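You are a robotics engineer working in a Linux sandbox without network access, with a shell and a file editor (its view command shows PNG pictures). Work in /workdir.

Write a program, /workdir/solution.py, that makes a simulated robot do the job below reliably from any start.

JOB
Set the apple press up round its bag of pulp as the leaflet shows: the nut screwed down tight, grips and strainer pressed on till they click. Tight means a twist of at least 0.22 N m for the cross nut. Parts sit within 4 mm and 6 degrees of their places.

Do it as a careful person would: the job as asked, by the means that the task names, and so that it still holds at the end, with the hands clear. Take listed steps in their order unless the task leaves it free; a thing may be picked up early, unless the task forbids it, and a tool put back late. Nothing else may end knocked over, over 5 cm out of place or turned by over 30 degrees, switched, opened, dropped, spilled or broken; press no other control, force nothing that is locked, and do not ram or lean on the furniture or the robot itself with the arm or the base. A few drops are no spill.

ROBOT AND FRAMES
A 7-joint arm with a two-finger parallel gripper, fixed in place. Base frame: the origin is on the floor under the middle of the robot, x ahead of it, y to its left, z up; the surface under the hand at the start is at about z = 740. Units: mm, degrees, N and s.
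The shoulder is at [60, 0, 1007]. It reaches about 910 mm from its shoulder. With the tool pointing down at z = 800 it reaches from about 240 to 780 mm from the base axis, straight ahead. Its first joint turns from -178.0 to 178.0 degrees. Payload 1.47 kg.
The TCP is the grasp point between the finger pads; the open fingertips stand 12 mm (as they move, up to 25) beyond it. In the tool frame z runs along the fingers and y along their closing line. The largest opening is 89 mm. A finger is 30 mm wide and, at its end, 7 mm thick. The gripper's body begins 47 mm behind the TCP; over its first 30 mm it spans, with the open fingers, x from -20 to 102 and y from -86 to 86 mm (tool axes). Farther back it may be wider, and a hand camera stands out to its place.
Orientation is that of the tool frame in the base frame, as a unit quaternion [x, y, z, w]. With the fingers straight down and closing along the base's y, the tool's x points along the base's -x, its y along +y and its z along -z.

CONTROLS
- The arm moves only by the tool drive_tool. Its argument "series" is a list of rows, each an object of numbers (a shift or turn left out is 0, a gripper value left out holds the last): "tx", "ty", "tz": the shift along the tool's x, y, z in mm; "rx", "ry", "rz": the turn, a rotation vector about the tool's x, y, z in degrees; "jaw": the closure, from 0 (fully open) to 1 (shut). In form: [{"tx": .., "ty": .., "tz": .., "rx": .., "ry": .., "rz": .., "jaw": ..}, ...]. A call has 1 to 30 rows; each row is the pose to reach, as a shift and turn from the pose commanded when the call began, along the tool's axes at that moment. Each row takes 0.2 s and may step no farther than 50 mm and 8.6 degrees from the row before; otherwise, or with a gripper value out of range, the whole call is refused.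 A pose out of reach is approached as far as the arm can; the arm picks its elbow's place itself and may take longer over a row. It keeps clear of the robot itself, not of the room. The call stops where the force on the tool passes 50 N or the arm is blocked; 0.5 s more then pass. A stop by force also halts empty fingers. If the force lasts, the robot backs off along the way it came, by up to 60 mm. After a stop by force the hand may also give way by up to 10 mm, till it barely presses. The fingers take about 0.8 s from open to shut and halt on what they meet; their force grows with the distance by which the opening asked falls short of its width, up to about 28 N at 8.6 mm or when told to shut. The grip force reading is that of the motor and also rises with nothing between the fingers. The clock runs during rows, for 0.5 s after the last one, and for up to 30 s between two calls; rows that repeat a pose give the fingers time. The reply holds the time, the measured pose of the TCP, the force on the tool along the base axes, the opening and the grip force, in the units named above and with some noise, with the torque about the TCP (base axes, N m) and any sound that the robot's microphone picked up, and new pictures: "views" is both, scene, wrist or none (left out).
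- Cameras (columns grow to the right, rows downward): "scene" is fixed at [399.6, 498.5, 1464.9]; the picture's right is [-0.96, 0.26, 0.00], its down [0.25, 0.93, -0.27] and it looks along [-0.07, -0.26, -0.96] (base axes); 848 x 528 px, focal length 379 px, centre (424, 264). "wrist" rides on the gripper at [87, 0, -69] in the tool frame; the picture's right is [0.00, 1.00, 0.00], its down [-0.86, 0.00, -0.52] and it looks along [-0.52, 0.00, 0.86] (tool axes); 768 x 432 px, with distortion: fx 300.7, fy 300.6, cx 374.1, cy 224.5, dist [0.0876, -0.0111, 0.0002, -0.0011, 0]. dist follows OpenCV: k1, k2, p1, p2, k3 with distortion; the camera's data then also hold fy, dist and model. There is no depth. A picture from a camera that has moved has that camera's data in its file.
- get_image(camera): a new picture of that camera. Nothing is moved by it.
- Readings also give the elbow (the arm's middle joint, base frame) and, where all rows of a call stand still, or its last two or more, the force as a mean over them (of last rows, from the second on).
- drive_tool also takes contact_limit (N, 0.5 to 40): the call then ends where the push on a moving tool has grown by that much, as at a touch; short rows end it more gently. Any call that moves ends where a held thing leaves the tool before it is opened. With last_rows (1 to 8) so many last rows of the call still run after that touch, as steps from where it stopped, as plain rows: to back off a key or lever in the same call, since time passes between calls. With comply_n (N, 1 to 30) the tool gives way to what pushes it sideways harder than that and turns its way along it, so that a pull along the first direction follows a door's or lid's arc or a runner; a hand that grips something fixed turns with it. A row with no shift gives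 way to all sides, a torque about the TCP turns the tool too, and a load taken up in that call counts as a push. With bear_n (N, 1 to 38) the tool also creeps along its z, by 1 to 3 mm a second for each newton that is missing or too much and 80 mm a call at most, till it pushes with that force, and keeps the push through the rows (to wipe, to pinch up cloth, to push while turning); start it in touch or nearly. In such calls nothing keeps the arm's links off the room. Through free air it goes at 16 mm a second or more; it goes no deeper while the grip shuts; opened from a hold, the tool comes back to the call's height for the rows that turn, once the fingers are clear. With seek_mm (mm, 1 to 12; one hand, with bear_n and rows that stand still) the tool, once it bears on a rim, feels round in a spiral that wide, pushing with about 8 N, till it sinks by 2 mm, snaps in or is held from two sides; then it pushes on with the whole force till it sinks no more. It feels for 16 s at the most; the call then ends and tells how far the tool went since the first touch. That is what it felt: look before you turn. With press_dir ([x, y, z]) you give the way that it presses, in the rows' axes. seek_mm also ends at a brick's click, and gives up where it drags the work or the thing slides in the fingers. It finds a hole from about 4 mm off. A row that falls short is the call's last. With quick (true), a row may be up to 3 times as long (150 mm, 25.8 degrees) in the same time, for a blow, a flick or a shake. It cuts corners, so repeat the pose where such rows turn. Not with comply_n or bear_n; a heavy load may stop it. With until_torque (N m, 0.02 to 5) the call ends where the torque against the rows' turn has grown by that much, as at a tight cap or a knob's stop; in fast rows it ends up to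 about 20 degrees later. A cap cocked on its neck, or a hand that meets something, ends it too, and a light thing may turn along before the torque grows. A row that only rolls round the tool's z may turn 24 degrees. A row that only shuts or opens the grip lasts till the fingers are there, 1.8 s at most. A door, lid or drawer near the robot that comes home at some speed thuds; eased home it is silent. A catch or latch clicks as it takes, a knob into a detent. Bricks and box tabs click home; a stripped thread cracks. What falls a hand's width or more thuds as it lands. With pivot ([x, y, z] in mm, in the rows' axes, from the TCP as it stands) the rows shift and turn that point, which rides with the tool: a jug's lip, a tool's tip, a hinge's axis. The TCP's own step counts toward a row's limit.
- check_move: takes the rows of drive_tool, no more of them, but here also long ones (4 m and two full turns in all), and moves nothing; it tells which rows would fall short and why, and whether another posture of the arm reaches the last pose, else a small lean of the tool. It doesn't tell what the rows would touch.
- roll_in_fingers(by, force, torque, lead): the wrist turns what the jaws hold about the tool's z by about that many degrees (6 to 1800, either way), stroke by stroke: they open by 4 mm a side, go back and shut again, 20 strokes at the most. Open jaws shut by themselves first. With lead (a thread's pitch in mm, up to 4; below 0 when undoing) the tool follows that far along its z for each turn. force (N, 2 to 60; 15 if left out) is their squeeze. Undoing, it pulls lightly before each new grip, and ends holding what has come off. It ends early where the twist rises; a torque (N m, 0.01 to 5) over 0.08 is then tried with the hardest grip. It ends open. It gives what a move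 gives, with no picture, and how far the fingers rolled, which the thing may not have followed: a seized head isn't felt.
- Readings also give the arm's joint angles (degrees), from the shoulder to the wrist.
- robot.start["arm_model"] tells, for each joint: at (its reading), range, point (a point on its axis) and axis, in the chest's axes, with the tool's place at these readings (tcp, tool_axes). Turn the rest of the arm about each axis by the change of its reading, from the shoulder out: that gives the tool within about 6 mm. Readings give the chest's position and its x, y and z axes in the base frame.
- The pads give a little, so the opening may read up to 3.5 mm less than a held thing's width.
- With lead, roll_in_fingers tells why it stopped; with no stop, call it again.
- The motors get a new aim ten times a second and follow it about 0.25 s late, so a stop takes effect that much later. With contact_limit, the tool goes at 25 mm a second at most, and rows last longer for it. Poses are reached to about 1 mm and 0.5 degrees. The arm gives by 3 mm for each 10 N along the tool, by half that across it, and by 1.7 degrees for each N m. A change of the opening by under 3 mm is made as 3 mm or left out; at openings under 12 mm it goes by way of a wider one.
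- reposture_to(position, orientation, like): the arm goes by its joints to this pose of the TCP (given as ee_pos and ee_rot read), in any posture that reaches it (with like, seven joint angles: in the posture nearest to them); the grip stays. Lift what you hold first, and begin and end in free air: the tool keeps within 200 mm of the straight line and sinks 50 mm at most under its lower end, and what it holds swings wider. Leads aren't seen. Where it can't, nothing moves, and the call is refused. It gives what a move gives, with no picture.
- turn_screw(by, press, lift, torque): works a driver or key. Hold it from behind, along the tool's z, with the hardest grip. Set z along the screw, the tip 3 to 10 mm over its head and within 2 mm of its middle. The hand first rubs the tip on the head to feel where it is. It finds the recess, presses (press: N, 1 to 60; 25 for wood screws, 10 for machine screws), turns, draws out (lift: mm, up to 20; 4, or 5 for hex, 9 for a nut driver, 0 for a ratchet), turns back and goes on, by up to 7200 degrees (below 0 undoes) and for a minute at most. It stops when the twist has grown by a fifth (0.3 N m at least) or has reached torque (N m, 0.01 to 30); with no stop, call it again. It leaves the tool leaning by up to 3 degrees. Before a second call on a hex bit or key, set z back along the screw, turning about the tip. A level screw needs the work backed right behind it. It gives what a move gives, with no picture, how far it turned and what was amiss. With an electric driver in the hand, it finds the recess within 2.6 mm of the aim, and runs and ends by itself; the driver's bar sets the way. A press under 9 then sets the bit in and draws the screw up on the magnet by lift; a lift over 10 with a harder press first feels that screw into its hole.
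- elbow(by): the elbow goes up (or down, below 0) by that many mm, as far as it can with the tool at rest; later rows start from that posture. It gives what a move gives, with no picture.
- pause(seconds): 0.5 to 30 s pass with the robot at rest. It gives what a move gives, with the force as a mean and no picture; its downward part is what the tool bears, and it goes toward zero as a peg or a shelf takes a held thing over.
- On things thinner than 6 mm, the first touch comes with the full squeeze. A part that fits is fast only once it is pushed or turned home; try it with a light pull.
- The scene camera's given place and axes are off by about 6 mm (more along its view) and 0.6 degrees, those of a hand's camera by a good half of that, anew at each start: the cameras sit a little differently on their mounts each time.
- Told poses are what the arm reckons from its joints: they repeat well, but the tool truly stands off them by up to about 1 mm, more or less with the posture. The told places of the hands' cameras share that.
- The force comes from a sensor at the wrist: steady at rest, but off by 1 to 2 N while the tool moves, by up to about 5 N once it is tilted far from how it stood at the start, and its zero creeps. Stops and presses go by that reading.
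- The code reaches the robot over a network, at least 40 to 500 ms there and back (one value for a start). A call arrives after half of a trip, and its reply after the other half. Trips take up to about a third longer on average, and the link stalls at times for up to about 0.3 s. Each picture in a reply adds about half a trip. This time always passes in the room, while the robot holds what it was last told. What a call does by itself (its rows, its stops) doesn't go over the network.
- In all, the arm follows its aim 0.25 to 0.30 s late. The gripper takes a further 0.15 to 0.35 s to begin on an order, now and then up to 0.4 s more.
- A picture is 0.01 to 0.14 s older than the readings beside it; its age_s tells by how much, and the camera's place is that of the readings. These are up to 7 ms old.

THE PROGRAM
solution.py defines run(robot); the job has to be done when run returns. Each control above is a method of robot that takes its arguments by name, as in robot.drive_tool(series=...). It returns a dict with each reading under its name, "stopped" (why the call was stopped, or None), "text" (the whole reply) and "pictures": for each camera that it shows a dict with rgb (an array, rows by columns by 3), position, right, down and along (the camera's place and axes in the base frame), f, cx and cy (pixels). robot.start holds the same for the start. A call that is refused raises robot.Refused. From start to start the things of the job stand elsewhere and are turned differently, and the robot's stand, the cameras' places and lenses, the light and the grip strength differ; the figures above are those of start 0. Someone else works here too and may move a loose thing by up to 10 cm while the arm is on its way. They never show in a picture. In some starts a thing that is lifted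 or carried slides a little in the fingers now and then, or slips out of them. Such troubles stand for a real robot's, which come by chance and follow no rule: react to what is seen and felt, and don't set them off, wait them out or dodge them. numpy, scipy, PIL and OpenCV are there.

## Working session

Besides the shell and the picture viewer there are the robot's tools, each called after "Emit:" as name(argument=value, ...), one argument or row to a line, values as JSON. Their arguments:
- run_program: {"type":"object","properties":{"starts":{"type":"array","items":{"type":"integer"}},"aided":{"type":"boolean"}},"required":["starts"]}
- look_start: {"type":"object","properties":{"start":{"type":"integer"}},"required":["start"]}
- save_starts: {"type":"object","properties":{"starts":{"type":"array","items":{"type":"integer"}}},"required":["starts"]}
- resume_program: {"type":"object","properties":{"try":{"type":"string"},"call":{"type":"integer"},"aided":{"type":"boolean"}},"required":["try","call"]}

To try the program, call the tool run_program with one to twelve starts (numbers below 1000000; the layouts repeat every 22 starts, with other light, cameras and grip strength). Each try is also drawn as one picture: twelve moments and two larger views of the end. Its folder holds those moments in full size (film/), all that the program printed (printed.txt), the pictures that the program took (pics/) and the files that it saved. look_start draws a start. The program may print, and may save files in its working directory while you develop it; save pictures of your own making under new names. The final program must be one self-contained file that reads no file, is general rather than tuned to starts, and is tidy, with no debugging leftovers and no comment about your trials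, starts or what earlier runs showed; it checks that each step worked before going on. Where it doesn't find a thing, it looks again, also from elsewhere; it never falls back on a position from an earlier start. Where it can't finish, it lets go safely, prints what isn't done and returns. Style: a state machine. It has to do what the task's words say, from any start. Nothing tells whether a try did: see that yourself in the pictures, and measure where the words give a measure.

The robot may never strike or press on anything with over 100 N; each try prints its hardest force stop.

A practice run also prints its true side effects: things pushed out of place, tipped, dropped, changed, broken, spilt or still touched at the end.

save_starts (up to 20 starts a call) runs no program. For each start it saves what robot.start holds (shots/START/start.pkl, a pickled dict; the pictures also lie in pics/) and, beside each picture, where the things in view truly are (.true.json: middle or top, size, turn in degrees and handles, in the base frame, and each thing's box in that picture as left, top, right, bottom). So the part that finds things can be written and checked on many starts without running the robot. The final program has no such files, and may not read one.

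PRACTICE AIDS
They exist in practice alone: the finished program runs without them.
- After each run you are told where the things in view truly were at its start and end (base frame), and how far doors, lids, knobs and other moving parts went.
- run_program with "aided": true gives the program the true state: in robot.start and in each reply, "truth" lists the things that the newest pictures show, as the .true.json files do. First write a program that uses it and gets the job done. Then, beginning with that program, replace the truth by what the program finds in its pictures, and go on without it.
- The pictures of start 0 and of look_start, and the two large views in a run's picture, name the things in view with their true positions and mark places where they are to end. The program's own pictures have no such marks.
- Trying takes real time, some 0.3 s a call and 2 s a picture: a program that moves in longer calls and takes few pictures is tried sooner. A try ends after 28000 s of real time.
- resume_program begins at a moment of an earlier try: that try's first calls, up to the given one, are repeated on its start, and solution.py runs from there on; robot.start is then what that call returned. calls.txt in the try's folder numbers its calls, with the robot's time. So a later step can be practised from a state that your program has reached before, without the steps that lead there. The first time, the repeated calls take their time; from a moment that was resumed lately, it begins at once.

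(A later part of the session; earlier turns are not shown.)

View /workdir/tmp/m1.jpg

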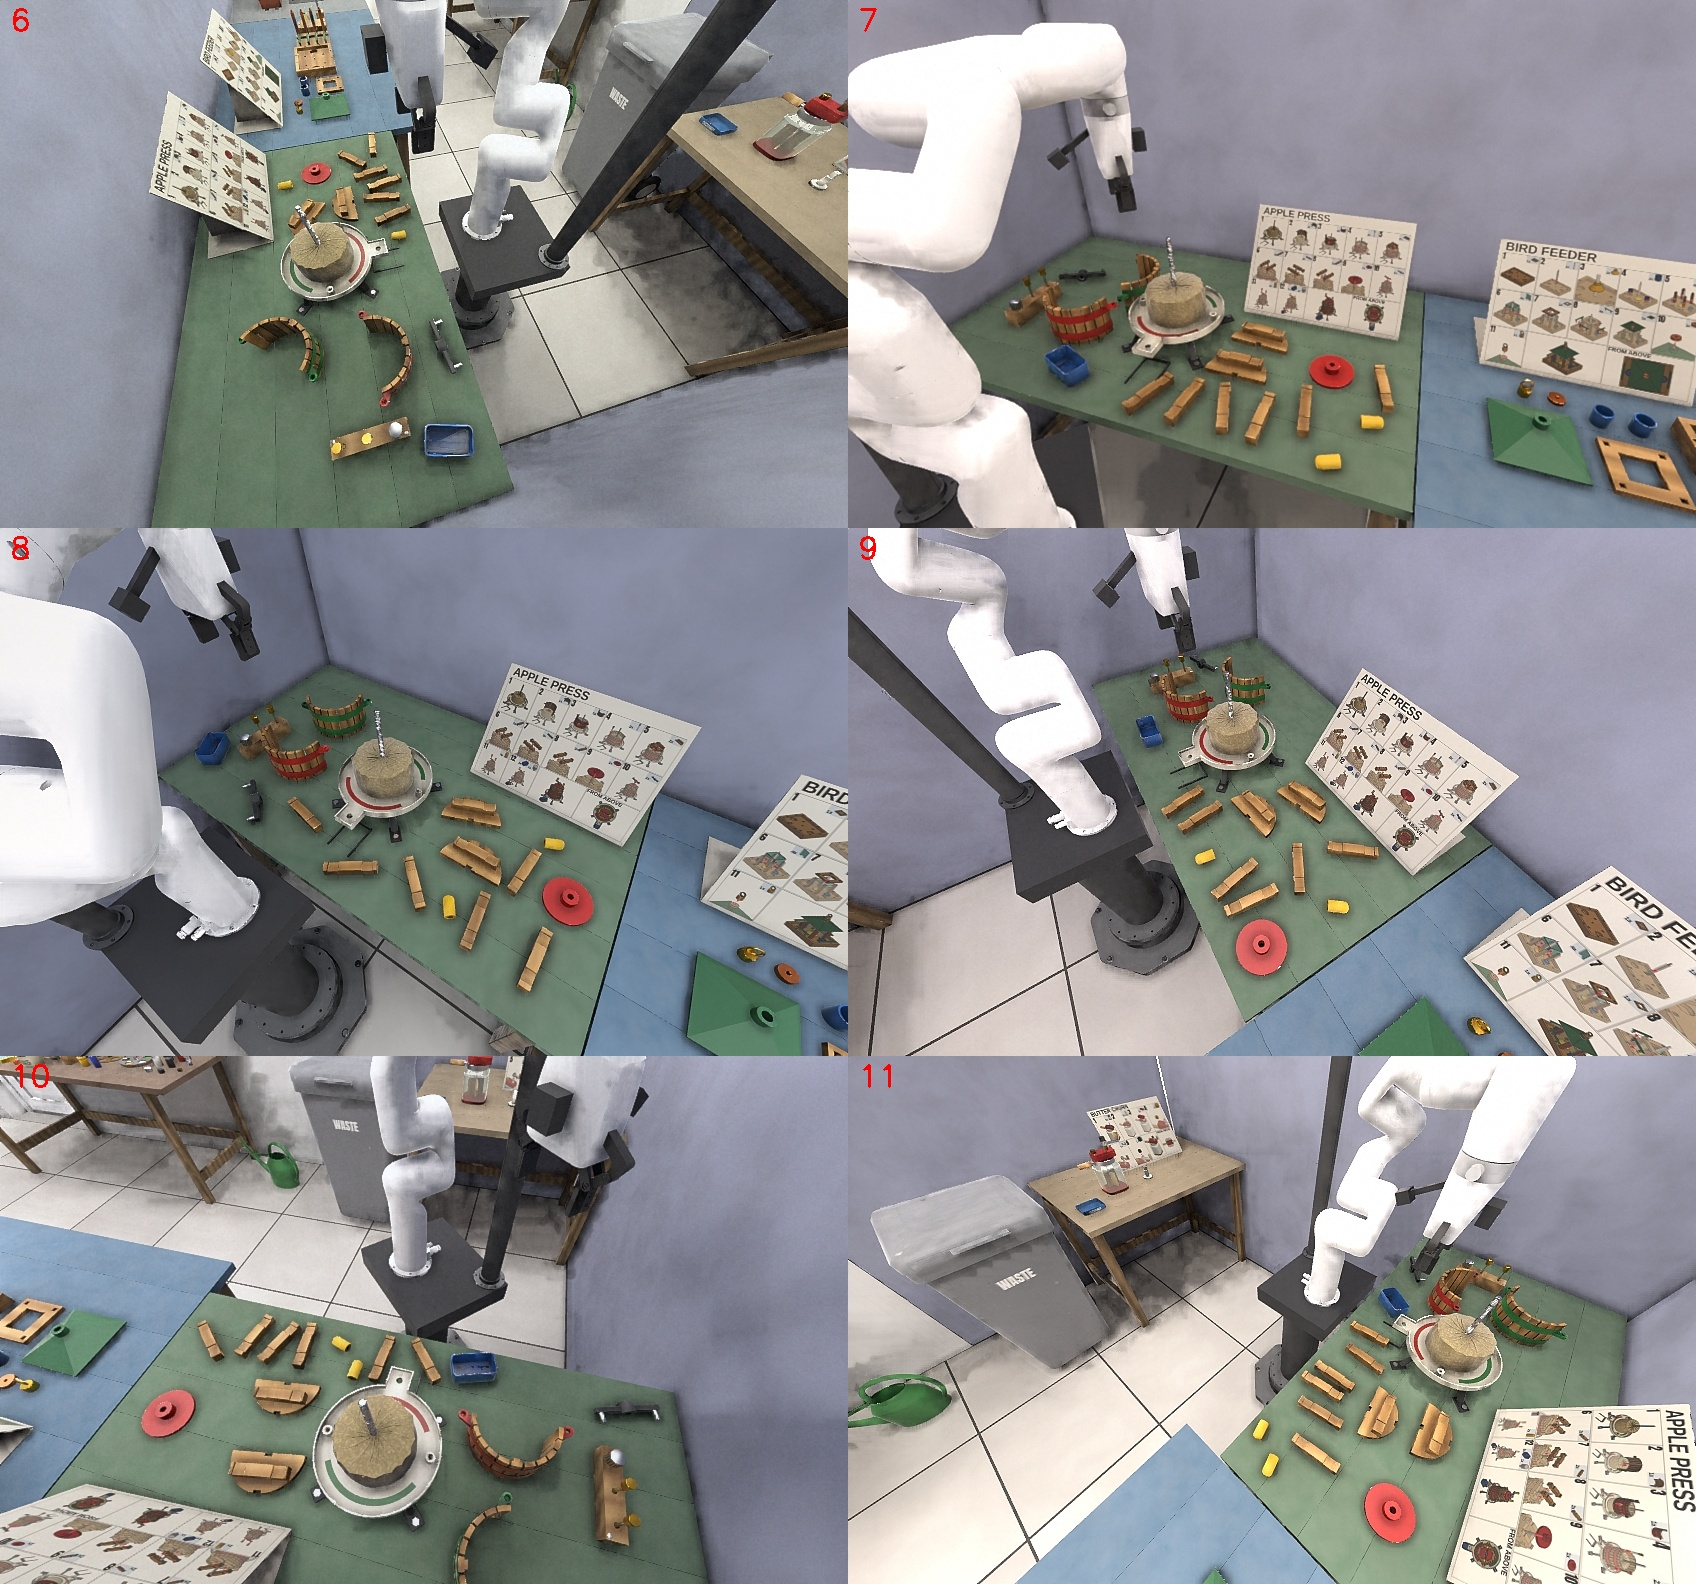

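```bash
cd /workdir && cat > tmp/u.py <<'E'
import pickle,cv2,numpy as np,json
def load(s): return pickle.load(open(f'/workdir/shots/{s}/start.pkl','rb'))
def ray(p,u,v):
    if 'dist' in p:
        K=np.array([[p['f'],0,p['cx']],[0,p['fy'],p['cy']],[0,0,1.]])
        x,y=cv2.undistortPointsIter(np.array([[[u,v]]],float),K,np.array(p['dist'],float),None,None,(3,50,1e-9))[0,0]
    else: x,y=(u-p['cx'])/p['f'],(v-p['cy'])/p['f']
    d=np.array(p['right'])*x+np.array(p['down'])*y+np.array(p['along'])
    return np.array(p['position'],float),d/np.linalg.norm(d)
def onz(p,u,v,z):
    o,d=ray(p,u,v); return o+d*(z-o[2])/d[2]
def tri(obs):
    A=np.zeros((3,3));b=np.zeros(3);R=[]
    for p,u,v in obs:
        o,d=ray(p,u,v);M=np.eye(3)-np.outer(d,d);A+=M;b+=M@o;R.append((o,M))
    x=np.linalg.solve(A,b)
    return x.round(1),[round(float(np.linalg.norm(M@(x-o))),2) for o,M in R]
def proj(p,X):
    X=np.asarray(X,float)-np.array(p['position'])
    z=X@np.array(p['along']);x=X@np.array(p['right'])/z;y=X@np.array(p['down'])/z
    if 'dist' in p:
        k1,k2,p1,p2,k3=p['dist'];r=x*x+y*y;g=1+k1*r+k2*r*r+k3*r**3
        x,y=x*g+2*p1*x*y+p2*(r+2*x*x),y*g+p1*(r+2*y*y)+2*p2*x*y
    return np.stack([p['cx']+p['f']*x,p['cy']+p.get('fy',p['f'])*y],-1)
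E
cd tmp; python3 -c "
from u import *
p=load(8)['pictures']['scene']
for q in [(470,245),(622,318),(163,249),(572,522),(329,136),(655,280)]: print(onz(p,*q,740))
print(onz(p,384,250,800))
p2=load(30)['pictures']['scene']
cv2.imwrite('a.png',np.vstack([cv2.resize(x[:,:,::-1],(1272,792),interpolation=cv2.INTER_CUBIC) for x in (p2['rgb'],load(8)['pictures']['wrist']['rgb'])]))
import glob
seen={}
for f in glob.glob('../shots/*/pics/*.true.json'):
    for x in json.load(open(f))['things']:
        seen.setdefault(x['name'],set()).add((tuple(x['size']),x['tilt'],tuple(x['foot_top_z']),tuple(k for k in x if k!='box')))
for k,v in seen.items(): print(k,[a[:3] for a in v], set(a[3] for a in v))
"
```

```text
[ 683.28632374 -240.59501828  740.        ]
[ 673.12086337 -662.92544106  740.        ]
[188.82738147 480.6712109  740.        ]
[ 217.44635149 -687.3253509   740.        ]
[897.09481916 512.64417324 740.        ]
[ 840.74661851 -707.90925743  740.        ]
[491.78052336 -84.07399821 800.        ]
half plate [((149.0, 73.0, 36.0), 0, (740.0, 776.0))] {('name', 'centre', 'size', 'yaw', 'tilt', 'foot_top_z')}
press block [((120.0, 22.0, 24.0), 0, (742.0, 766.0)), ((120.0, 22.0, 24.0), 0, (740.0, 764.0))] {('name', 'centre', 'size', 'yaw', 'tilt', 'foot_top_z')}
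thrust plate [((104.0, 104.0, 26.0), 0, (740.0, 766.0))] {('name', 'centre', 'size', 'yaw', 'tilt', 'foot_top_z')}
blue juice dish [((56.0, 100.0, 44.0), 0, (740.0, 784.0))] {('name', 'centre', 'size', 'yaw', 'tilt', 'foot_top_z')}
green basket half [((216.0, 94.0, 105.0), 0, (740.0, 845.0))] {('name', 'centre', 'size', 'yaw', 'tilt', 'foot_top_z')}
red basket half [((216.0, 94.0, 105.0), 0, (740.0, 845.0))] {('name', 'centre', 'size', 'yaw', 'tilt', 'foot_top_z')}
basket pin [((19.0, 19.0, 102.0), 2, (744.0, 846.0))] {('name', 'centre', 'size', 'yaw', 'tilt', 'foot_top_z')}
cross nut [((140.0, 30.0, 40.0), 90, (740.0, 770.0)), ((140.0, 30.0, 40.0), 0, (740.0, 780.0))] {('name', 'centre', 'size', 'yaw', 'tilt', 'foot_top_z')}
outlet strainer [((28.0, 28.0, 41.0), 0, (771.0, 812.0))] {('name', 'centre', 'size', 'yaw', 'tilt', 'foot_top_z')}
yellow grip [((24.0, 24.0, 44.0), 90, (740.0, 764.0))] {('name', 'centre', 'size', 'yaw', 'tilt', 'foot_top_z')}
```

View /workdir/tmp/a.png

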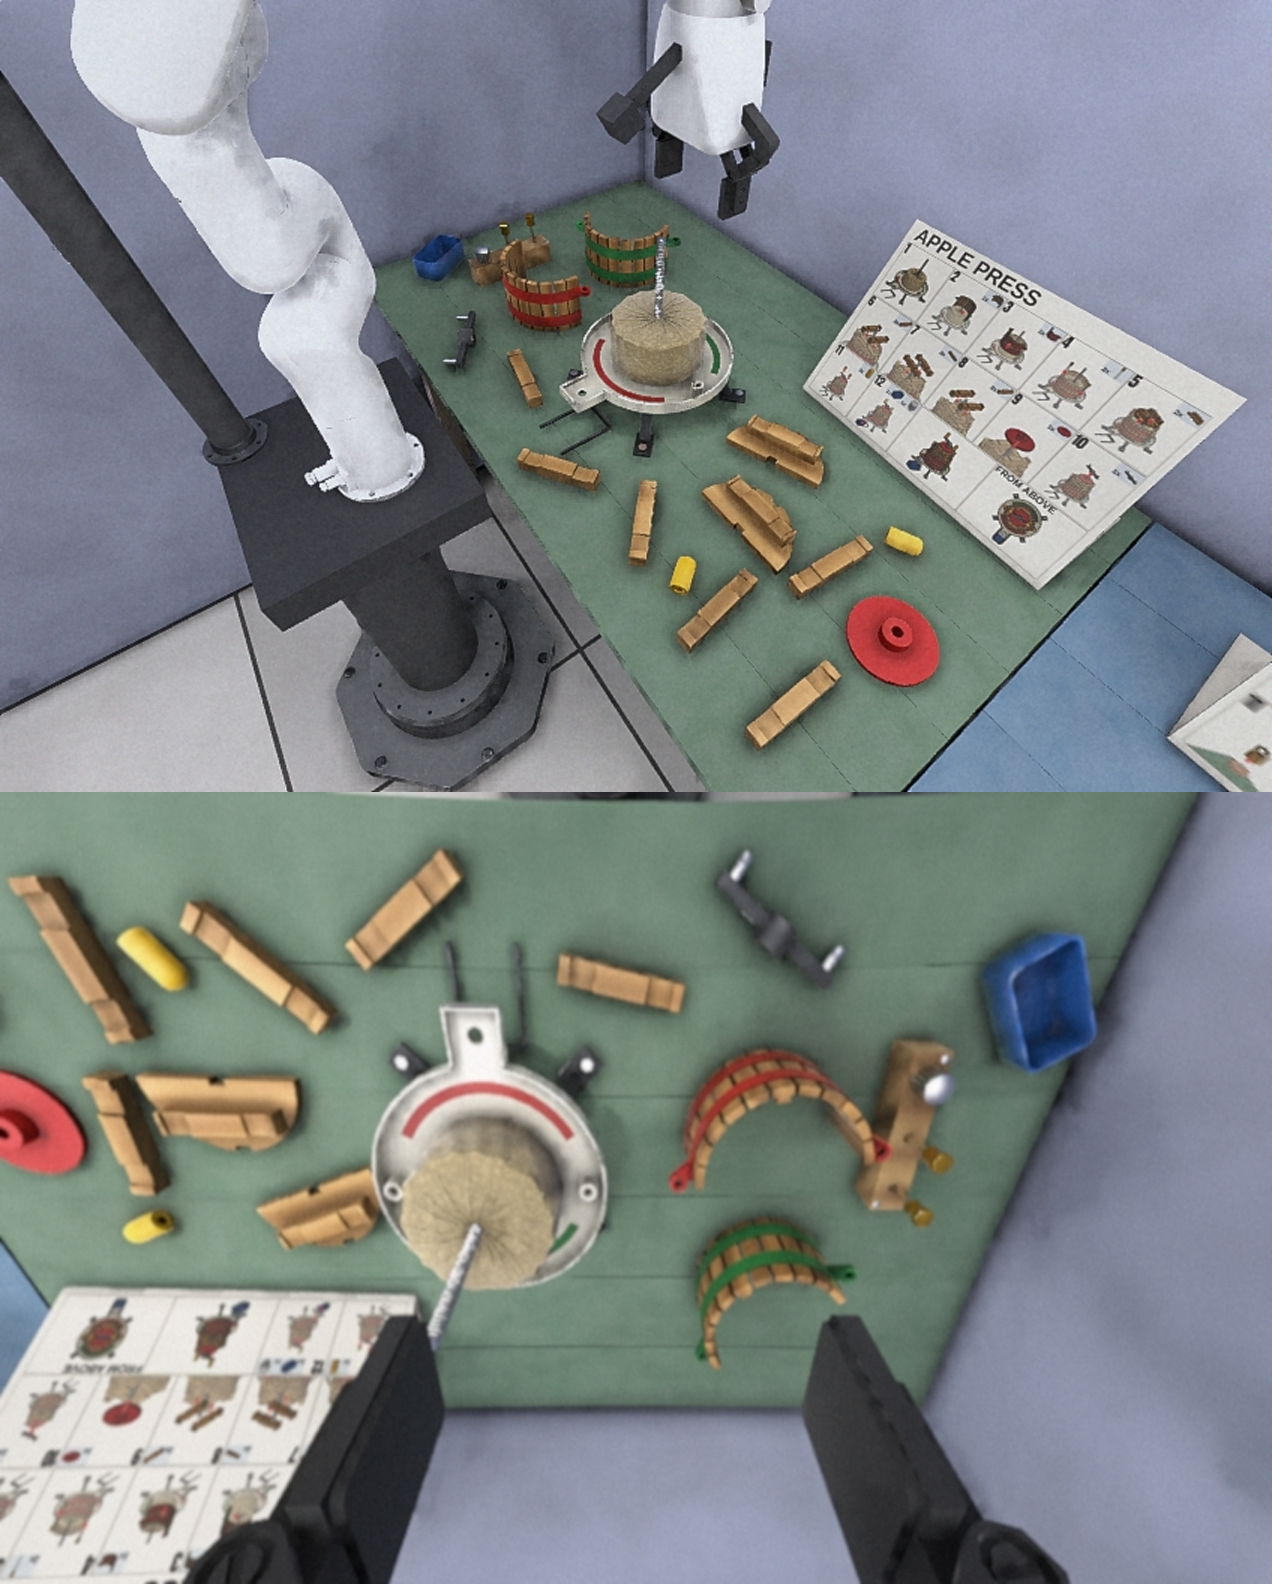

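```bash
cd /workdir/tmp; python3 -c "
from u import *
for s in range(40):
    d=load(s);o=[]
    for c in ('wrist','scene'):
        im=d['pictures'][c]['rgb'];g=cv2.cvtColor(im,cv2.COLOR_RGB2GRAY).astype(np.float32)
        L=np.abs(cv2.Laplacian(g,cv2.CV_32F))
        o.append((round(float(np.percentile(L,99))),round(float(np.median(L)),1),im.reshape(-1,3).mean(0).round().astype(int).tolist()))
    print(s,s%22,o)
"
```

```text
0 0 [(104, 3.0, [143, 161, 158]), (302, 7.0, [143, 156, 156])]
1 1 [(132, 4.0, [157, 159, 148]), (138, 6.0, [144, 137, 130])]
2 2 [(155, 5.0, [146, 148, 128]), (110, 4.0, [128, 130, 127])]
3 3 [(69, 6.0, [147, 144, 138]), (106, 4.0, [147, 150, 156])]
4 4 [(116, 3.0, [142, 148, 141]), (243, 3.0, [138, 140, 144])]
5 5 [(58, 4.0, [119, 118, 97]), (112, 4.0, [155, 154, 150])]
6 6 [(127, 3.0, [141, 148, 137]), (204, 6.0, [129, 132, 129])]
7 7 [(37, 2.0, [143, 140, 126]), (88, 3.0, [149, 145, 144])]
8 8 [(32, 3.0, [124, 131, 126]), (170, 2.0, [126, 130, 135])]
9 9 [(57, 3.0, [113, 120, 111]), (239, 4.0, [151, 149, 153])]
10 10 [(122, 4.0, [112, 117, 116]), (147, 5.0, [130, 132, 132])]
11 11 [(69, 4.0, [141, 137, 119]), (261, 3.0, [167, 164, 161])]
12 12 [(62, 3.0, [147, 154, 153]), (204, 4.0, [145, 154, 164])]
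13 13 [(76, 3.0, [131, 133, 122]), (129, 6.0, [138, 144, 141])]
14 14 [(109, 3.0, [142, 140, 124]), (119, 3.0, [162, 155, 150])]
15 15 [(80, 3.0, [129, 128, 114]), (126, 5.0, [132, 132, 128])]
16 16 [(56, 2.0, [135, 135, 121]), (204, 4.0, [137, 139, 142])]
17 17 [(131, 3.0, [112, 117, 104]), (147, 2.0, [133, 141, 146])]
18 18 [(87, 3.0, [145, 152, 137]), (100, 4.0, [153, 147, 137])]
19 19 [(53, 2.0, [156, 164, 166]), (123, 4.0, [134, 146, 154])]
20 20 [(58, 3.0, [139, 143, 138]), (88, 2.0, [113, 111, 111])]
21 21 [(65, 3.0, [146, 152, 147]), (263, 4.0, [140, 145, 150])]
22 0 [(69, 3.0, [168, 159, 146]), (100, 3.0, [137, 140, 143])]
23 1 [(137, 6.0, [116, 119, 122]), (259, 5.0, [118, 126, 140])]
24 2 [(79, 3.0, [136, 139, 130]), (257, 5.0, [145, 150, 156])]
25 3 [(130, 4.0, [154, 152, 140]), (305, 3.0, [162, 162, 154])]
26 4 [(103, 4.0, [127, 134, 132]), (174, 4.0, [138, 138, 137])]
27 5 [(38, 5.0, [135, 126, 106]), (95, 4.0, [142, 139, 133])]
28 6 [(55, 3.0, [134, 148, 133]), (146, 3.0, [133, 131, 127])]
29 7 [(158, 4.0, [146, 149, 139]), (147, 2.0, [149, 151, 158])]
30 8 [(68, 6.0, [145, 148, 140]), (143, 5.0, [129, 134, 141])]
31 9 [(96, 3.0, [138, 139, 124]), (82, 3.0, [141, 145, 147])]
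32 10 [(51, 4.0, [119, 126, 122]), (177, 6.0, [153, 159, 158])]
33 11 [(46, 3.0, [119, 125, 124]), (115, 4.0, [145, 148, 156])]
34 12 [(61, 6.0, [142, 146, 138]), (109, 2.0, [136, 141, 141])]
35 13 [(60, 2.0, [114, 123, 127]), (164, 2.0, [159, 171, 189])]
36 14 [(58, 2.0, [129, 137, 129]), (105, 3.0, [154, 155, 150])]
37 15 [(40, 2.0, [117, 130, 124]), (87, 2.0, [112, 126, 137])]
38 16 [(67, 2.0, [124, 132, 126]), (110, 5.0, [145, 153, 155])]
39 17 [(47, 5.0, [127, 128, 111]), (169, 3.0, [145, 149, 148])]
```

```bash
mkdir -p /workdir/dev && cd /workdir && cat > dev/lib0.py <<'E'
import numpy as np, pickle, cv2
from scipy.spatial.transform import Rotation as Rot
DOWN=np.diag([-1.,1,-1])
def Rz(a): return Rot.from_euler('z',a,degrees=True).as_matrix()
def Ry(a): return Rot.from_euler('y',a,degrees=True).as_matrix()
def Rx(a): return Rot.from_euler('x',a,degrees=True).as_matrix()
def ori(h,pitch=0): return Rz(h)@Ry(pitch)@DOWN
CAM=np.array([87.,0,-69]); LOOK=np.array([-.5175,0,.8557])
class Arm:
    def __init__(s,robot):
        s.r=robot; s.n=0; s.take(robot.start); s.sync(); s.shots={}
    def take(s,o):
        s.o=o; s.p=np.array(o['ee_pos'],float); s.R=Rot.from_quat(o['ee_rot']).as_matrix(); return o
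    def sync(s): s.cp=s.p.copy(); s.cR=s.R.copy()
    def say(s,tag=''):
        o=s.o; print(tag,'t',o['clock'],'p',o['ee_pos'],'F',o['wrist_force'],'T',o['torque'],'w',o['width'],o['grasp_force'],'j',np.round(o['joint angles']).astype(int).tolist(),o['stopped'] or '', o.get('sound',''))
    def go(s,p=None,R=None,jaw=None,v=45,w=8,hold=0,**kw):
        p=s.cp if p is None else np.array(p,float); R=s.cR if R is None else R
        p0,R0=s.cp.copy(),s.cR.copy()
        rv=Rot.from_matrix(R0.T@R).as_rotvec(degrees=True)
        n=int(max(1,np.ceil(np.linalg.norm(p-p0)/v),np.ceil(np.linalg.norm(rv)/w)))
        P=[(p0+(p-p0)*k/n,R0@Rot.from_rotvec(rv*k/n,degrees=True).as_matrix()) for k in range(1,n+1)]
        P+=[P[-1]]*hold
        for i in range(0,len(P),30):
            rows=[]
            for q,Q in P[i:i+30]:
                t=s.cR.T@(q-s.cp); r=Rot.from_matrix(s.cR.T@Q).as_rotvec(degrees=True)
                d=dict(zip(('tx','ty','tz','rx','ry','rz'),map(float,[*t,*r])))
                if jaw is not None: d['jaw']=float(jaw)
                rows.append(d)
            o=s.take(s.r.drive_tool(series=rows,**kw))
            s.cp,s.cR=q,Q
            if o['stopped'] or np.linalg.norm(s.p-q)>3:
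                s.say('  short'); s.sync(); break
        return o
    def post(s,p,R,like=None):
        kw={} if like is None else dict(like=like)
        s.take(s.r.reposture_to(position=[float(x) for x in p],orientation=Rot.from_matrix(R).as_quat().tolist(),**kw)); s.sync()
    def shot(s,name,cam='wrist'):
        o=s.r.get_image(camera=cam); p=dict(o['pictures'][cam]); p['tcp']=s.p.copy(); p['R']=s.R.copy(); p['truth']=o.get('truth')
        pickle.dump(p,open(name+'.pkl','wb')); return p
    def view(s,X,R,d):
        return np.array(X,float)-R@(CAM+LOOK*d)
E
cat > dev/e1.py <<'E'
def run(robot):
    a=Arm(robot); a.say()
    a.post([400,-300,1150],ori(180),like=[-40,0,0,80,0,80,-40]); a.say()
    print(a.o['text'])
    R=ori(180,90)
    a.go([480,-450,1100],R); a.say()
    a.go([520,-450,950],R); a.say(); a.shot('leaf0')
    a.go([560,-350,950],R); a.say(); a.shot('leaf1')
    a.go([560,-550,950],R); a.say(); a.shot('leaf2')
    a.go([560,-550,860],R); a.say(); a.shot('leaf3')
    a.go([560,-350,860],R); a.say(); a.shot('leaf4')
    print(a.o['text'],list(a.o))
E
cat dev/lib0.py dev/e1.py > solution.py; python3 -c "
from solution import *
print(ori(180,90).round(2))"
```

```text
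[[ 0. -0.  1.]
 [-0. -1. -0.]
 [ 1.  0. -0.]]
```

Emit:
run_program(
  starts=[4],
  aided=true,
)

```text
start 4: the program ran to its end; ended at 22 s after 12 calls; force stops 0; side effects: none; picture: runs/004_start4/film.png
truly, at the start (base frame, mm): half plate middle [440.0, -324.0, 758.0], turned -90.0 degrees; half plate middle [566.0, -327.0, 758.0], turned -86.0 degrees; press block middle [269.0, -90.0, 752.0], turned -98.0 degrees; press block middle [286.0, -270.0, 752.0], turned -36.0 degrees; press block middle [308.0, -360.0, 752.0], turned 2.0 degrees; press block middle [279.0, -408.0, 752.0], turned -4.0 degrees; press block middle [364.0, -482.0, 752.0], turned 33.0 degrees; press block middle [324.0, -611.0, 752.0], turned -68.0 degrees; thrust plate middle [509.0, -507.0, 753.0], turned -91.0 degrees; blue juice dish middle [304.0, 116.0, 762.0], turned 22.0 degrees; green basket half middle [662.0, 141.0, 792.0], turned -161.0 degrees; red basket half middle [435.0, 141.0, 792.0], turned 88.0 degrees; basket pin middle [449.0, 333.0, 795.0], turned -90.0 degrees; basket pin middle [504.0, 333.0, 795.0], turned -90.0 degrees; cross nut middle [280.0, 297.0, 755.0], turned -94.0 degrees; outlet strainer middle [395.0, 333.0, 791.0], turned -90.0 degrees
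truly, at the end (base frame, mm): half plate middle [440.0, -324.0, 758.0], turned -90.0 degrees; half plate middle [566.0, -327.0, 758.0], turned -86.0 degrees; press block middle [269.0, -90.0, 752.0], turned -98.0 degrees; press block middle [286.0, -270.0, 752.0], turned -36.0 degrees; press block middle [308.0, -360.0, 752.0], turned 2.0 degrees; press block middle [279.0, -408.0, 752.0], turned -4.0 degrees; press block middle [364.0, -482.0, 752.0], turned 33.0 degrees; press block middle [324.0, -611.0, 752.0], turned -68.0 degrees; thrust plate middle [509.0, -507.0, 753.0], turned -91.0 degrees; green basket half middle [662.0, 141.0, 792.0], turned -161.0 degrees; red basket half middle [435.0, 141.0, 792.0], turned 88.0 degrees; basket pin middle [449.0, 333.0, 795.0], turned -90.0 degrees; basket pin middle [504.0, 333.0, 795.0], turned -90.0 degrees; cross nut middle [280.0, 297.0, 755.0], turned -94.0 degrees; outlet strainer middle [395.0, 333.0, 791.0], turned -90.0 degrees; yellow grip middle [599.0, -518.0, 752.0], turned -57.0 degrees
 t 0.0 p [379.0, 94.0, 1139.3] F [0.0, 0.0, 0.0] T [0.0, 0.0, 0.0] w 88.8 0.1 j [71, -36, -35, 113, -20, 97, -142]  
 t 3.1 p [400.2, -300.4, 1150.0] F [-0.1, 0.0, -0.2] T [0.0, -0.02, 0.0] w 88.8 0.1 j [-37, -2, -4, 90, 0, 93, -41]  
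clock: 3.1
ee_pos: [400.2, -300.4, 1150.0]
ee_rot: [1.0, 0.0, 0.0, 0.0]
wrist_force: [-0.1, 0.0, -0.2]
torque: [0.0, -0.02, 0.0]
width: 88.8
grasp_force: 0.1
joint angles: [-36.8, -2.5, -4.5, 89.6, -0.2, 92.9, -41.3]
elbow: [89.1, -27.0, 1302.0]
chest position: [0.1, -0.0, 1007.0]
chest axes: [[1.0, -0.0001, 0.0], [0.0001, 1.0, 0.0], [0.0, 0.0, 1.0]]
 t 6.7 p [479.2, -450.1, 1100.2] F [0.7, 0.7, -2.8] T [-0.03, -0.4, -0.12] w 88.8 0.1 j [-42, 11, -27, 116, 108, 75, -128]  
 t 8.6 p [520.2, -449.5, 950.0] F [1.2, 0.1, -2.8] T [-0.03, -0.4, -0.04] w 88.8 0.1 j [-45, 31, -20, 114, 118, 81, -143]  
 t 11.5 p [560.2, -350.6, 949.9] F [1.0, 0.3, -2.7] T [-0.02, -0.39, -0.07] w 88.8 0.1 j [-37, 21, -15, 126, 126, 74, -151]  
 t 14.9 p [559.9, -549.2, 951.2] F [1.3, 0.4, -3.0] T [-0.03, -0.43, -0.08] w 88.8 0.2 j [-49, 48, -20, 86, 119, 79, -132]  
 t 17.6 p [559.8, -549.9, 859.3] F [1.3, 0.3, -2.7] T [-0.02, -0.38, -0.06] w 88.8 0.1 j [-52, 59, -17, 81, 121, 81, -138]  
 t 21.1 p [560.0, -350.8, 860.2] F [0.6, 0.1, -2.9] T [-0.03, -0.41, -0.04] w 88.8 0.0 j [-41, 35, -12, 123, 129, 81, -159]  
clock: 21.1
ee_pos: [560.0, -350.8, 860.2]
ee_rot: [0.707, 0.001, 0.707, -0.001]
wrist_force: [0.6, 0.1, -2.9]
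torque: [-0.03, -0.41, -0.04]
width: 88.8
grasp_force: 0.0
joint angles: [-41.3, 35.1, -11.5, 123.2, 128.7, 81.0, -158.7]
elbow: [211.0, -147.0, 1216.9]
joints allow a turn about the tool's z of: [350.0, -20.0]
chest position: [0.1, -0.0, 1007.0]
chest axes: [[1.0, 0.0, 0.0], [0.0, 1.0, 0.0], [0.0, 0.0, 1.0]] ['stopped', 'text', 'clock', 'ee_pos', 'ee_rot', 'wrist_force', 'torque', 'width', 'grasp_force', 'joint angles', 'elbow', "joints allow a turn about the tool's z of", 'chest position', 'chest axes', 'truth', 'pictures']
```

```bash
cd /workdir; ls runs/004_start4 runs/004_start4/pics; cat runs/004_start4/calls.txt | cut -c1-150; cd runs/004_start4; python3 -c "
import pickle,cv2,numpy as np
ims=[pickle.load(open(f'leaf{i}.pkl','rb'))['rgb'][:,:,::-1] for i in range(5)]
cv2.imwrite('/workdir/tmp/a.png',np.vstack([np.hstack(ims[1:3]),np.hstack([ims[4],ims[3]])]))"
```

```text
runs/004_start4:
calls.txt
film
film.png
leaf0.pkl
leaf1.pkl
leaf2.pkl
leaf3.pkl
leaf4.pkl
pics
printed.txt
solution.py

runs/004_start4/pics:
000_scene.json
000_scene.png
000_wrist.json
000_wrist.png
005_wrist.json
005_wrist.png
007_wrist.json
007_wrist.png
010_wrist.json
010_wrist.png
013_wrist.json
013_wrist.png
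015_wrist.json
015_wrist.png
1 3.1 s reposture_to
2 6.7 s drive_tool
3 8.6 s drive_tool
4 9.0 s get_image
5 11.5 s drive_tool
6 11.9 s get_image
7 14.9 s drive_tool
8 15.3 s get_image
9 17.6 s drive_tool
10 18.1 s get_image
11 21.1 s drive_tool
12 21.6 s get_image
```

View /workdir/tmp/a.png

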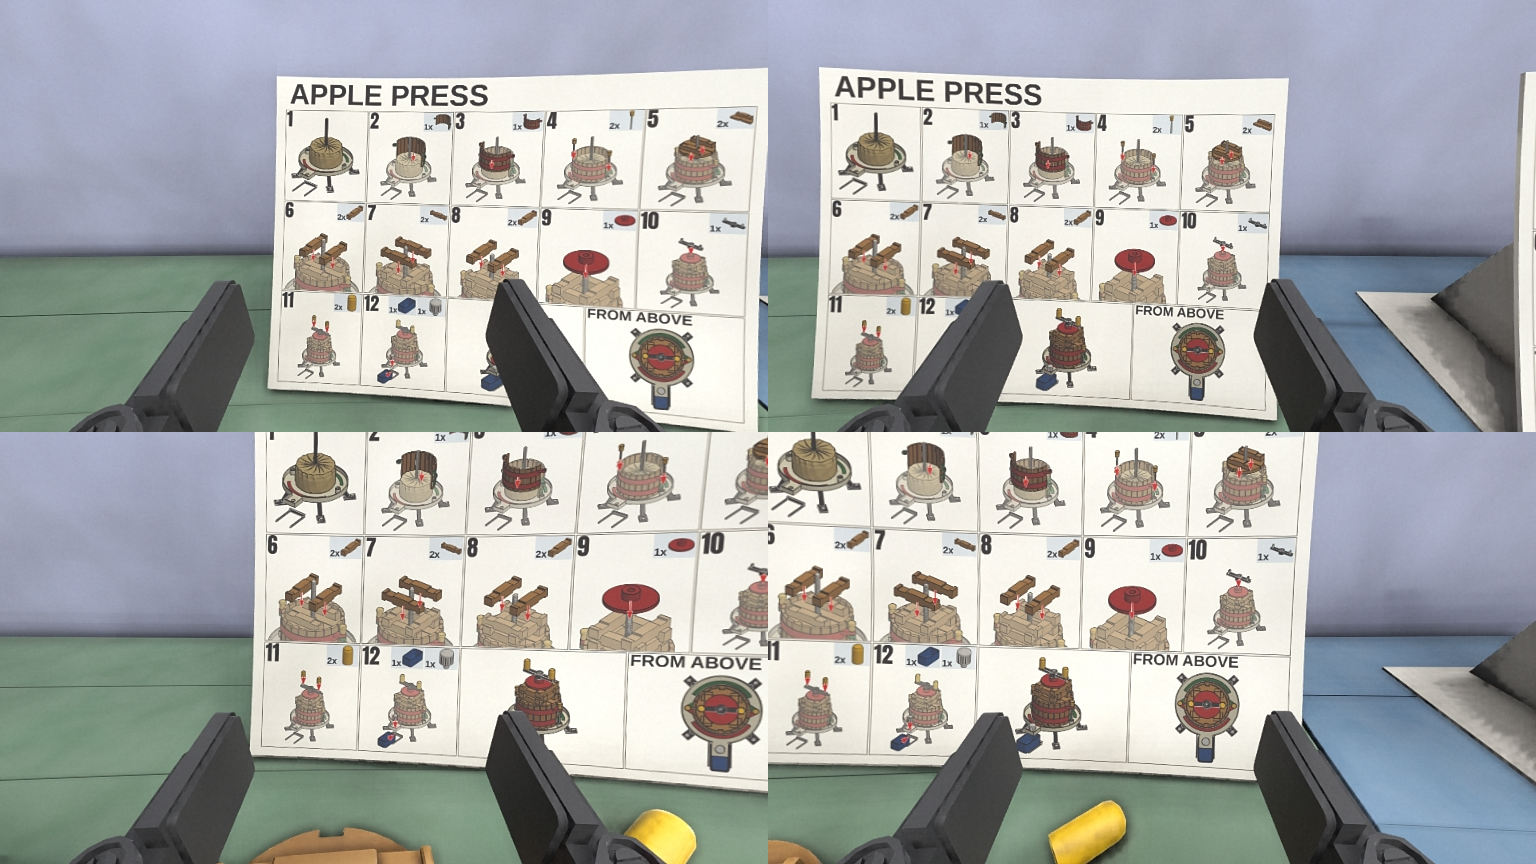

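```bash
cd /workdir/tmp; python3 -c "
from u import *
L=[pickle.load(open(f'../runs/004_start4/leaf{i}.pkl','rb')) for i in range(5)]
print(tri([(L[1],277,76),(L[2],819-768,67)]))
print(tri([(L[1],267,388),(L[2],811-768,398),(L[4],250,756-432)]))
print(tri([(L[2],1276-768,420),(L[3],1300-768,778-432)]))
"
cd ..; cat > dev/e2.py <<'E'
def run(robot):
    a=Arm(robot); a.say()
    a.post([400,-300,1150],ori(180),like=[-40,0,0,80,0,80,-40]); a.say()
    R=ori(180,90)
    a.go([480,-450,1100],R)
    def L(y,f): return np.array([688+f*118,y,745+f*270])
    k=0
    for f,ys in((.75,(-350,-450,-530,-620)),(.46,(-620,-530,-450,-370,-290)),(.2,(-330,-460,-600))):
        R=ori(180,90 if f>.3 else 80)
        for y in ys:
            a.go(a.view(L(y,f),R,165)-R[:,0]*0,R); a.say(); a.shot(f'leaf{k}');k+=1
    a.go([480,-450,1100],R)
E
cat dev/lib0.py dev/e2.py > solution.py
```

```text
(array([ 817.4, -258.1, 1005. ]), [0.32, 0.32])
(array([ 665.7, -248.2,  744.8]), [0.26, 0.43, 0.68])
(array([ 629.5, -660.6,  763.8]), [0.79, 0.79])
```

```bash
cd /workdir; cat > dev/e2.py <<'E'
def run(robot):
    a=Arm(robot); a.say()
    a.post([400,-300,1150],ori(180),like=[-40,0,0,80,0,80,-40]); a.say()
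    R=ori(180,90)
    a.go([480,-450,1100],R)
    def L(y,f): return np.array([666+(y+248)*.07+f*151,y,745+f*260])
    k=0
    for f,ys in((.72,(-380,-500,-610)),(.45,(-610,-500,-380,-300)),(.2,(-340,-480,-600))):
        R=ori(180,90 if f>.3 else 80)
        for y in ys:
            a.go(a.view(L(y,f),R,150),R); a.shot(f'leaf{k}');k+=1
    a.go([480,-450,1100],R)
    a.go([400,-300,1150],ori(180))
    C=np.array([490,-85,830.])
    k=0
    for h,pt,d in((180,0,420),(180,31,400),(120,0,400),(90,-20,400),(240,0,400),(270,-20,400)):
        R=ori(h,pt); p=a.view(C,R,d); a.go([*a.cp[:2],1150]); a.go([*p[:2],1150],R); a.go(p); a.say(); a.shot(f'press{k}'); k+=1
    a.go([*a.cp[:2],1150])
E
cat dev/lib0.py dev/e2.py > solution.py; python3 -c "
from solution import *
C=np.array([490,-85,830.])
for h,pt,d in((180,0,420),(180,31,400),(120,0,400),(90,-20,400),(240,0,400),(270,-20,400)):
    R=ori(h,pt); print(Arm.view(None,C,R,d).round(), (R@LOOK).round(2))"
```

```text
[ 620.  -85. 1120.] [-0.52  0.   -0.86]
[ 452.  -85. 1126.] [-0.  0. -1.]
[ 550. -189. 1103.] [-0.26  0.45 -0.86]
[ 490. -291. 1046.] [ 0.    0.78 -0.63]
[ 550.   19. 1103.] [-0.26 -0.45 -0.86]
[ 490.  121. 1046.] [-0.   -0.78 -0.63]
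```

Emit:
run_program(
  starts=[4],
  aided=true,
)

```text
start 4: the program ran to its end; ended at 78 s after 49 calls; force stops 1, the hardest at 55 N; side effects: none; picture: runs/005_start4/film.png
truly, at the start (base frame, mm): half plate middle [440.0, -324.0, 758.0], turned -90.0 degrees; half plate middle [566.0, -327.0, 758.0], turned -86.0 degrees; press block middle [269.0, -90.0, 752.0], turned -98.0 degrees; press block middle [286.0, -270.0, 752.0], turned -36.0 degrees; press block middle [308.0, -360.0, 752.0], turned 2.0 degrees; press block middle [279.0, -408.0, 752.0], turned -4.0 degrees; press block middle [364.0, -482.0, 752.0], turned 33.0 degrees; press block middle [324.0, -611.0, 752.0], turned -68.0 degrees; thrust plate middle [509.0, -507.0, 753.0], turned -91.0 degrees; blue juice dish middle [304.0, 116.0, 762.0], turned 22.0 degrees; green basket half middle [662.0, 141.0, 792.0], turned -161.0 degrees; red basket half middle [435.0, 141.0, 792.0], turned 88.0 degrees; basket pin middle [449.0, 333.0, 795.0], turned -90.0 degrees; basket pin middle [504.0, 333.0, 795.0], turned -90.0 degrees; cross nut middle [280.0, 297.0, 755.0], turned -94.0 degrees; outlet strainer middle [395.0, 333.0, 791.0], turned -90.0 degrees
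truly, at the end (base frame, mm): half plate middle [440.0, -324.0, 758.0], turned -90.0 degrees; half plate middle [522.0, -611.0, 758.0], turned -87.0 degrees; press block middle [269.0, -90.0, 752.0], turned -98.0 degrees; press block middle [286.0, -270.0, 752.0], turned -36.0 degrees; press block middle [308.0, -360.0, 752.0], turned 2.0 degrees; press block middle [279.0, -408.0, 752.0], turned -4.0 degrees; press block middle [364.0, -482.0, 752.0], turned 33.0 degrees; press block middle [324.0, -611.0, 752.0], turned -68.0 degrees; thrust plate middle [434.0, -655.0, 753.0], turned -119.0 degrees; blue juice dish middle [304.0, 116.0, 762.0], turned 22.0 degrees; green basket half middle [662.0, 141.0, 792.0], turned -161.0 degrees; red basket half middle [435.0, 141.0, 792.0], turned 88.0 degrees; basket pin middle [449.0, 333.0, 795.0], turned -90.0 degrees; basket pin middle [504.0, 333.0, 795.0], turned -90.0 degrees; cross nut middle [280.0, 297.0, 755.0], turned -94.0 degrees; outlet strainer middle [395.0, 333.0, 791.0], turned -90.0 degrees
 t 0.0 p [379.0, 94.0, 1139.3] F [0.0, 0.0, 0.0] T [0.0, 0.0, 0.0] w 88.8 0.1 j [71, -36, -35, 113, -20, 97, -142]  
 t 3.1 p [400.2, -300.4, 1150.0] F [-0.1, 0.0, -0.2] T [0.0, -0.02, 0.0] w 88.8 0.1 j [-37, -2, -4, 90, 0, 93, -41]  
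  short t 15.0 p [691.5, -590.4, 923.6] F [1.5, 0.4, -2.5] T [-0.03, -0.36, -0.07] w 88.8 0.2 j [-50, 85, -19, 24, 121, 60, -110]  
  short t 28.1 p [632.8, -342.3, 813.0] F [2.7, -1.2, 16.3] T [0.07, 1.33, -0.09] w 88.8 0.0 j [-30, 42, -14, 111, 134, 64, -153]  
  short t 30.6 p [625.1, -477.2, 812.2] F [3.1, 6.4, 34.4] T [0.37, 3.0, -0.97] w 88.8 0.1 j [-37, 56, -19, 88, 125, 66, -139]  
  short t 33.0 p [621.8, -596.5, 809.0] F [3.2, 2.8, -0.1] T [-0.09, -0.16, -0.3] w 88.8 0.1 j [-48, 77, -24, 49, 116, 65, -118] stopped in row 3: the force on the tool passed its limit at 55 N (the readings are from after the stop); the commanded pose is now the measured one 
  short t 36.3 p [464.8, -448.1, 1094.1] F [0.7, 0.4, -3.1] T [-0.02, -0.42, -0.08] w 88.8 0.1 j [-38, 9, -31, 116, 99, 71, -123]  
 t 45.4 p [619.1, -84.4, 1120.9] F [-0.1, 0.2, -0.8] T [-0.03, -0.02, 0.01] w 88.8 0.1 j [-11, 21, 3, 64, -1, 95, -8]  
 t 50.3 p [451.6, -84.9, 1125.8] F [0.0, 0.3, -1.4] T [-0.05, -0.11, -0.02] w 88.8 0.2 j [-13, -38, -2, 136, 8, 52, -19]  
 t 56.5 p [549.7, -188.3, 1103.5] F [0.4, -0.1, -0.2] T [0.01, 0.06, 0.01] w 88.8 0.0 j [-24, 10, 4, 82, -1, 88, 39]  
 t 62.1 p [489.9, -290.6, 1046.5] F [1.0, -0.1, -0.5] T [0.04, 0.15, 0.05] w 88.8 0.1 j [-37, 19, -5, 78, 16, 96, 47]  
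 t 70.3 p [548.8, 19.0, 1103.9] F [0.0, 0.2, 0.0] T [-0.02, 0.0, 0.02] w 88.8 0.1 j [-17, 3, 20, 92, -1, 86, -57]  
 t 75.8 p [488.9, 121.8, 1046.3] F [-0.1, -0.1, 0.4] T [0.05, -0.02, 0.01] w 88.8 0.0 j [-4, -1, 29, 105, -18, 85, -62]
```

```bash
cd /workdir/runs/005_start4; python3 -c "
import pickle,cv2,numpy as np
ims=[pickle.load(open(f'leaf{i}.pkl','rb'))['rgb'][:,:,::-1] for i in range(10)]
cv2.imwrite('/workdir/tmp/a.png',np.vstack([np.hstack([ims[0],ims[1]]),np.hstack([ims[5],ims[4]]),np.hstack([ims[7],ims[9]])]))
ims=[pickle.load(open(f'press{i}.pkl','rb'))['rgb'][:,:,::-1] for i in range(6)]
cv2.imwrite('/workdir/tmp/b.png',np.vstack([np.hstack(ims[i:i+2]) for i in (0,2,4)]))"
```

```text
(no output)
```

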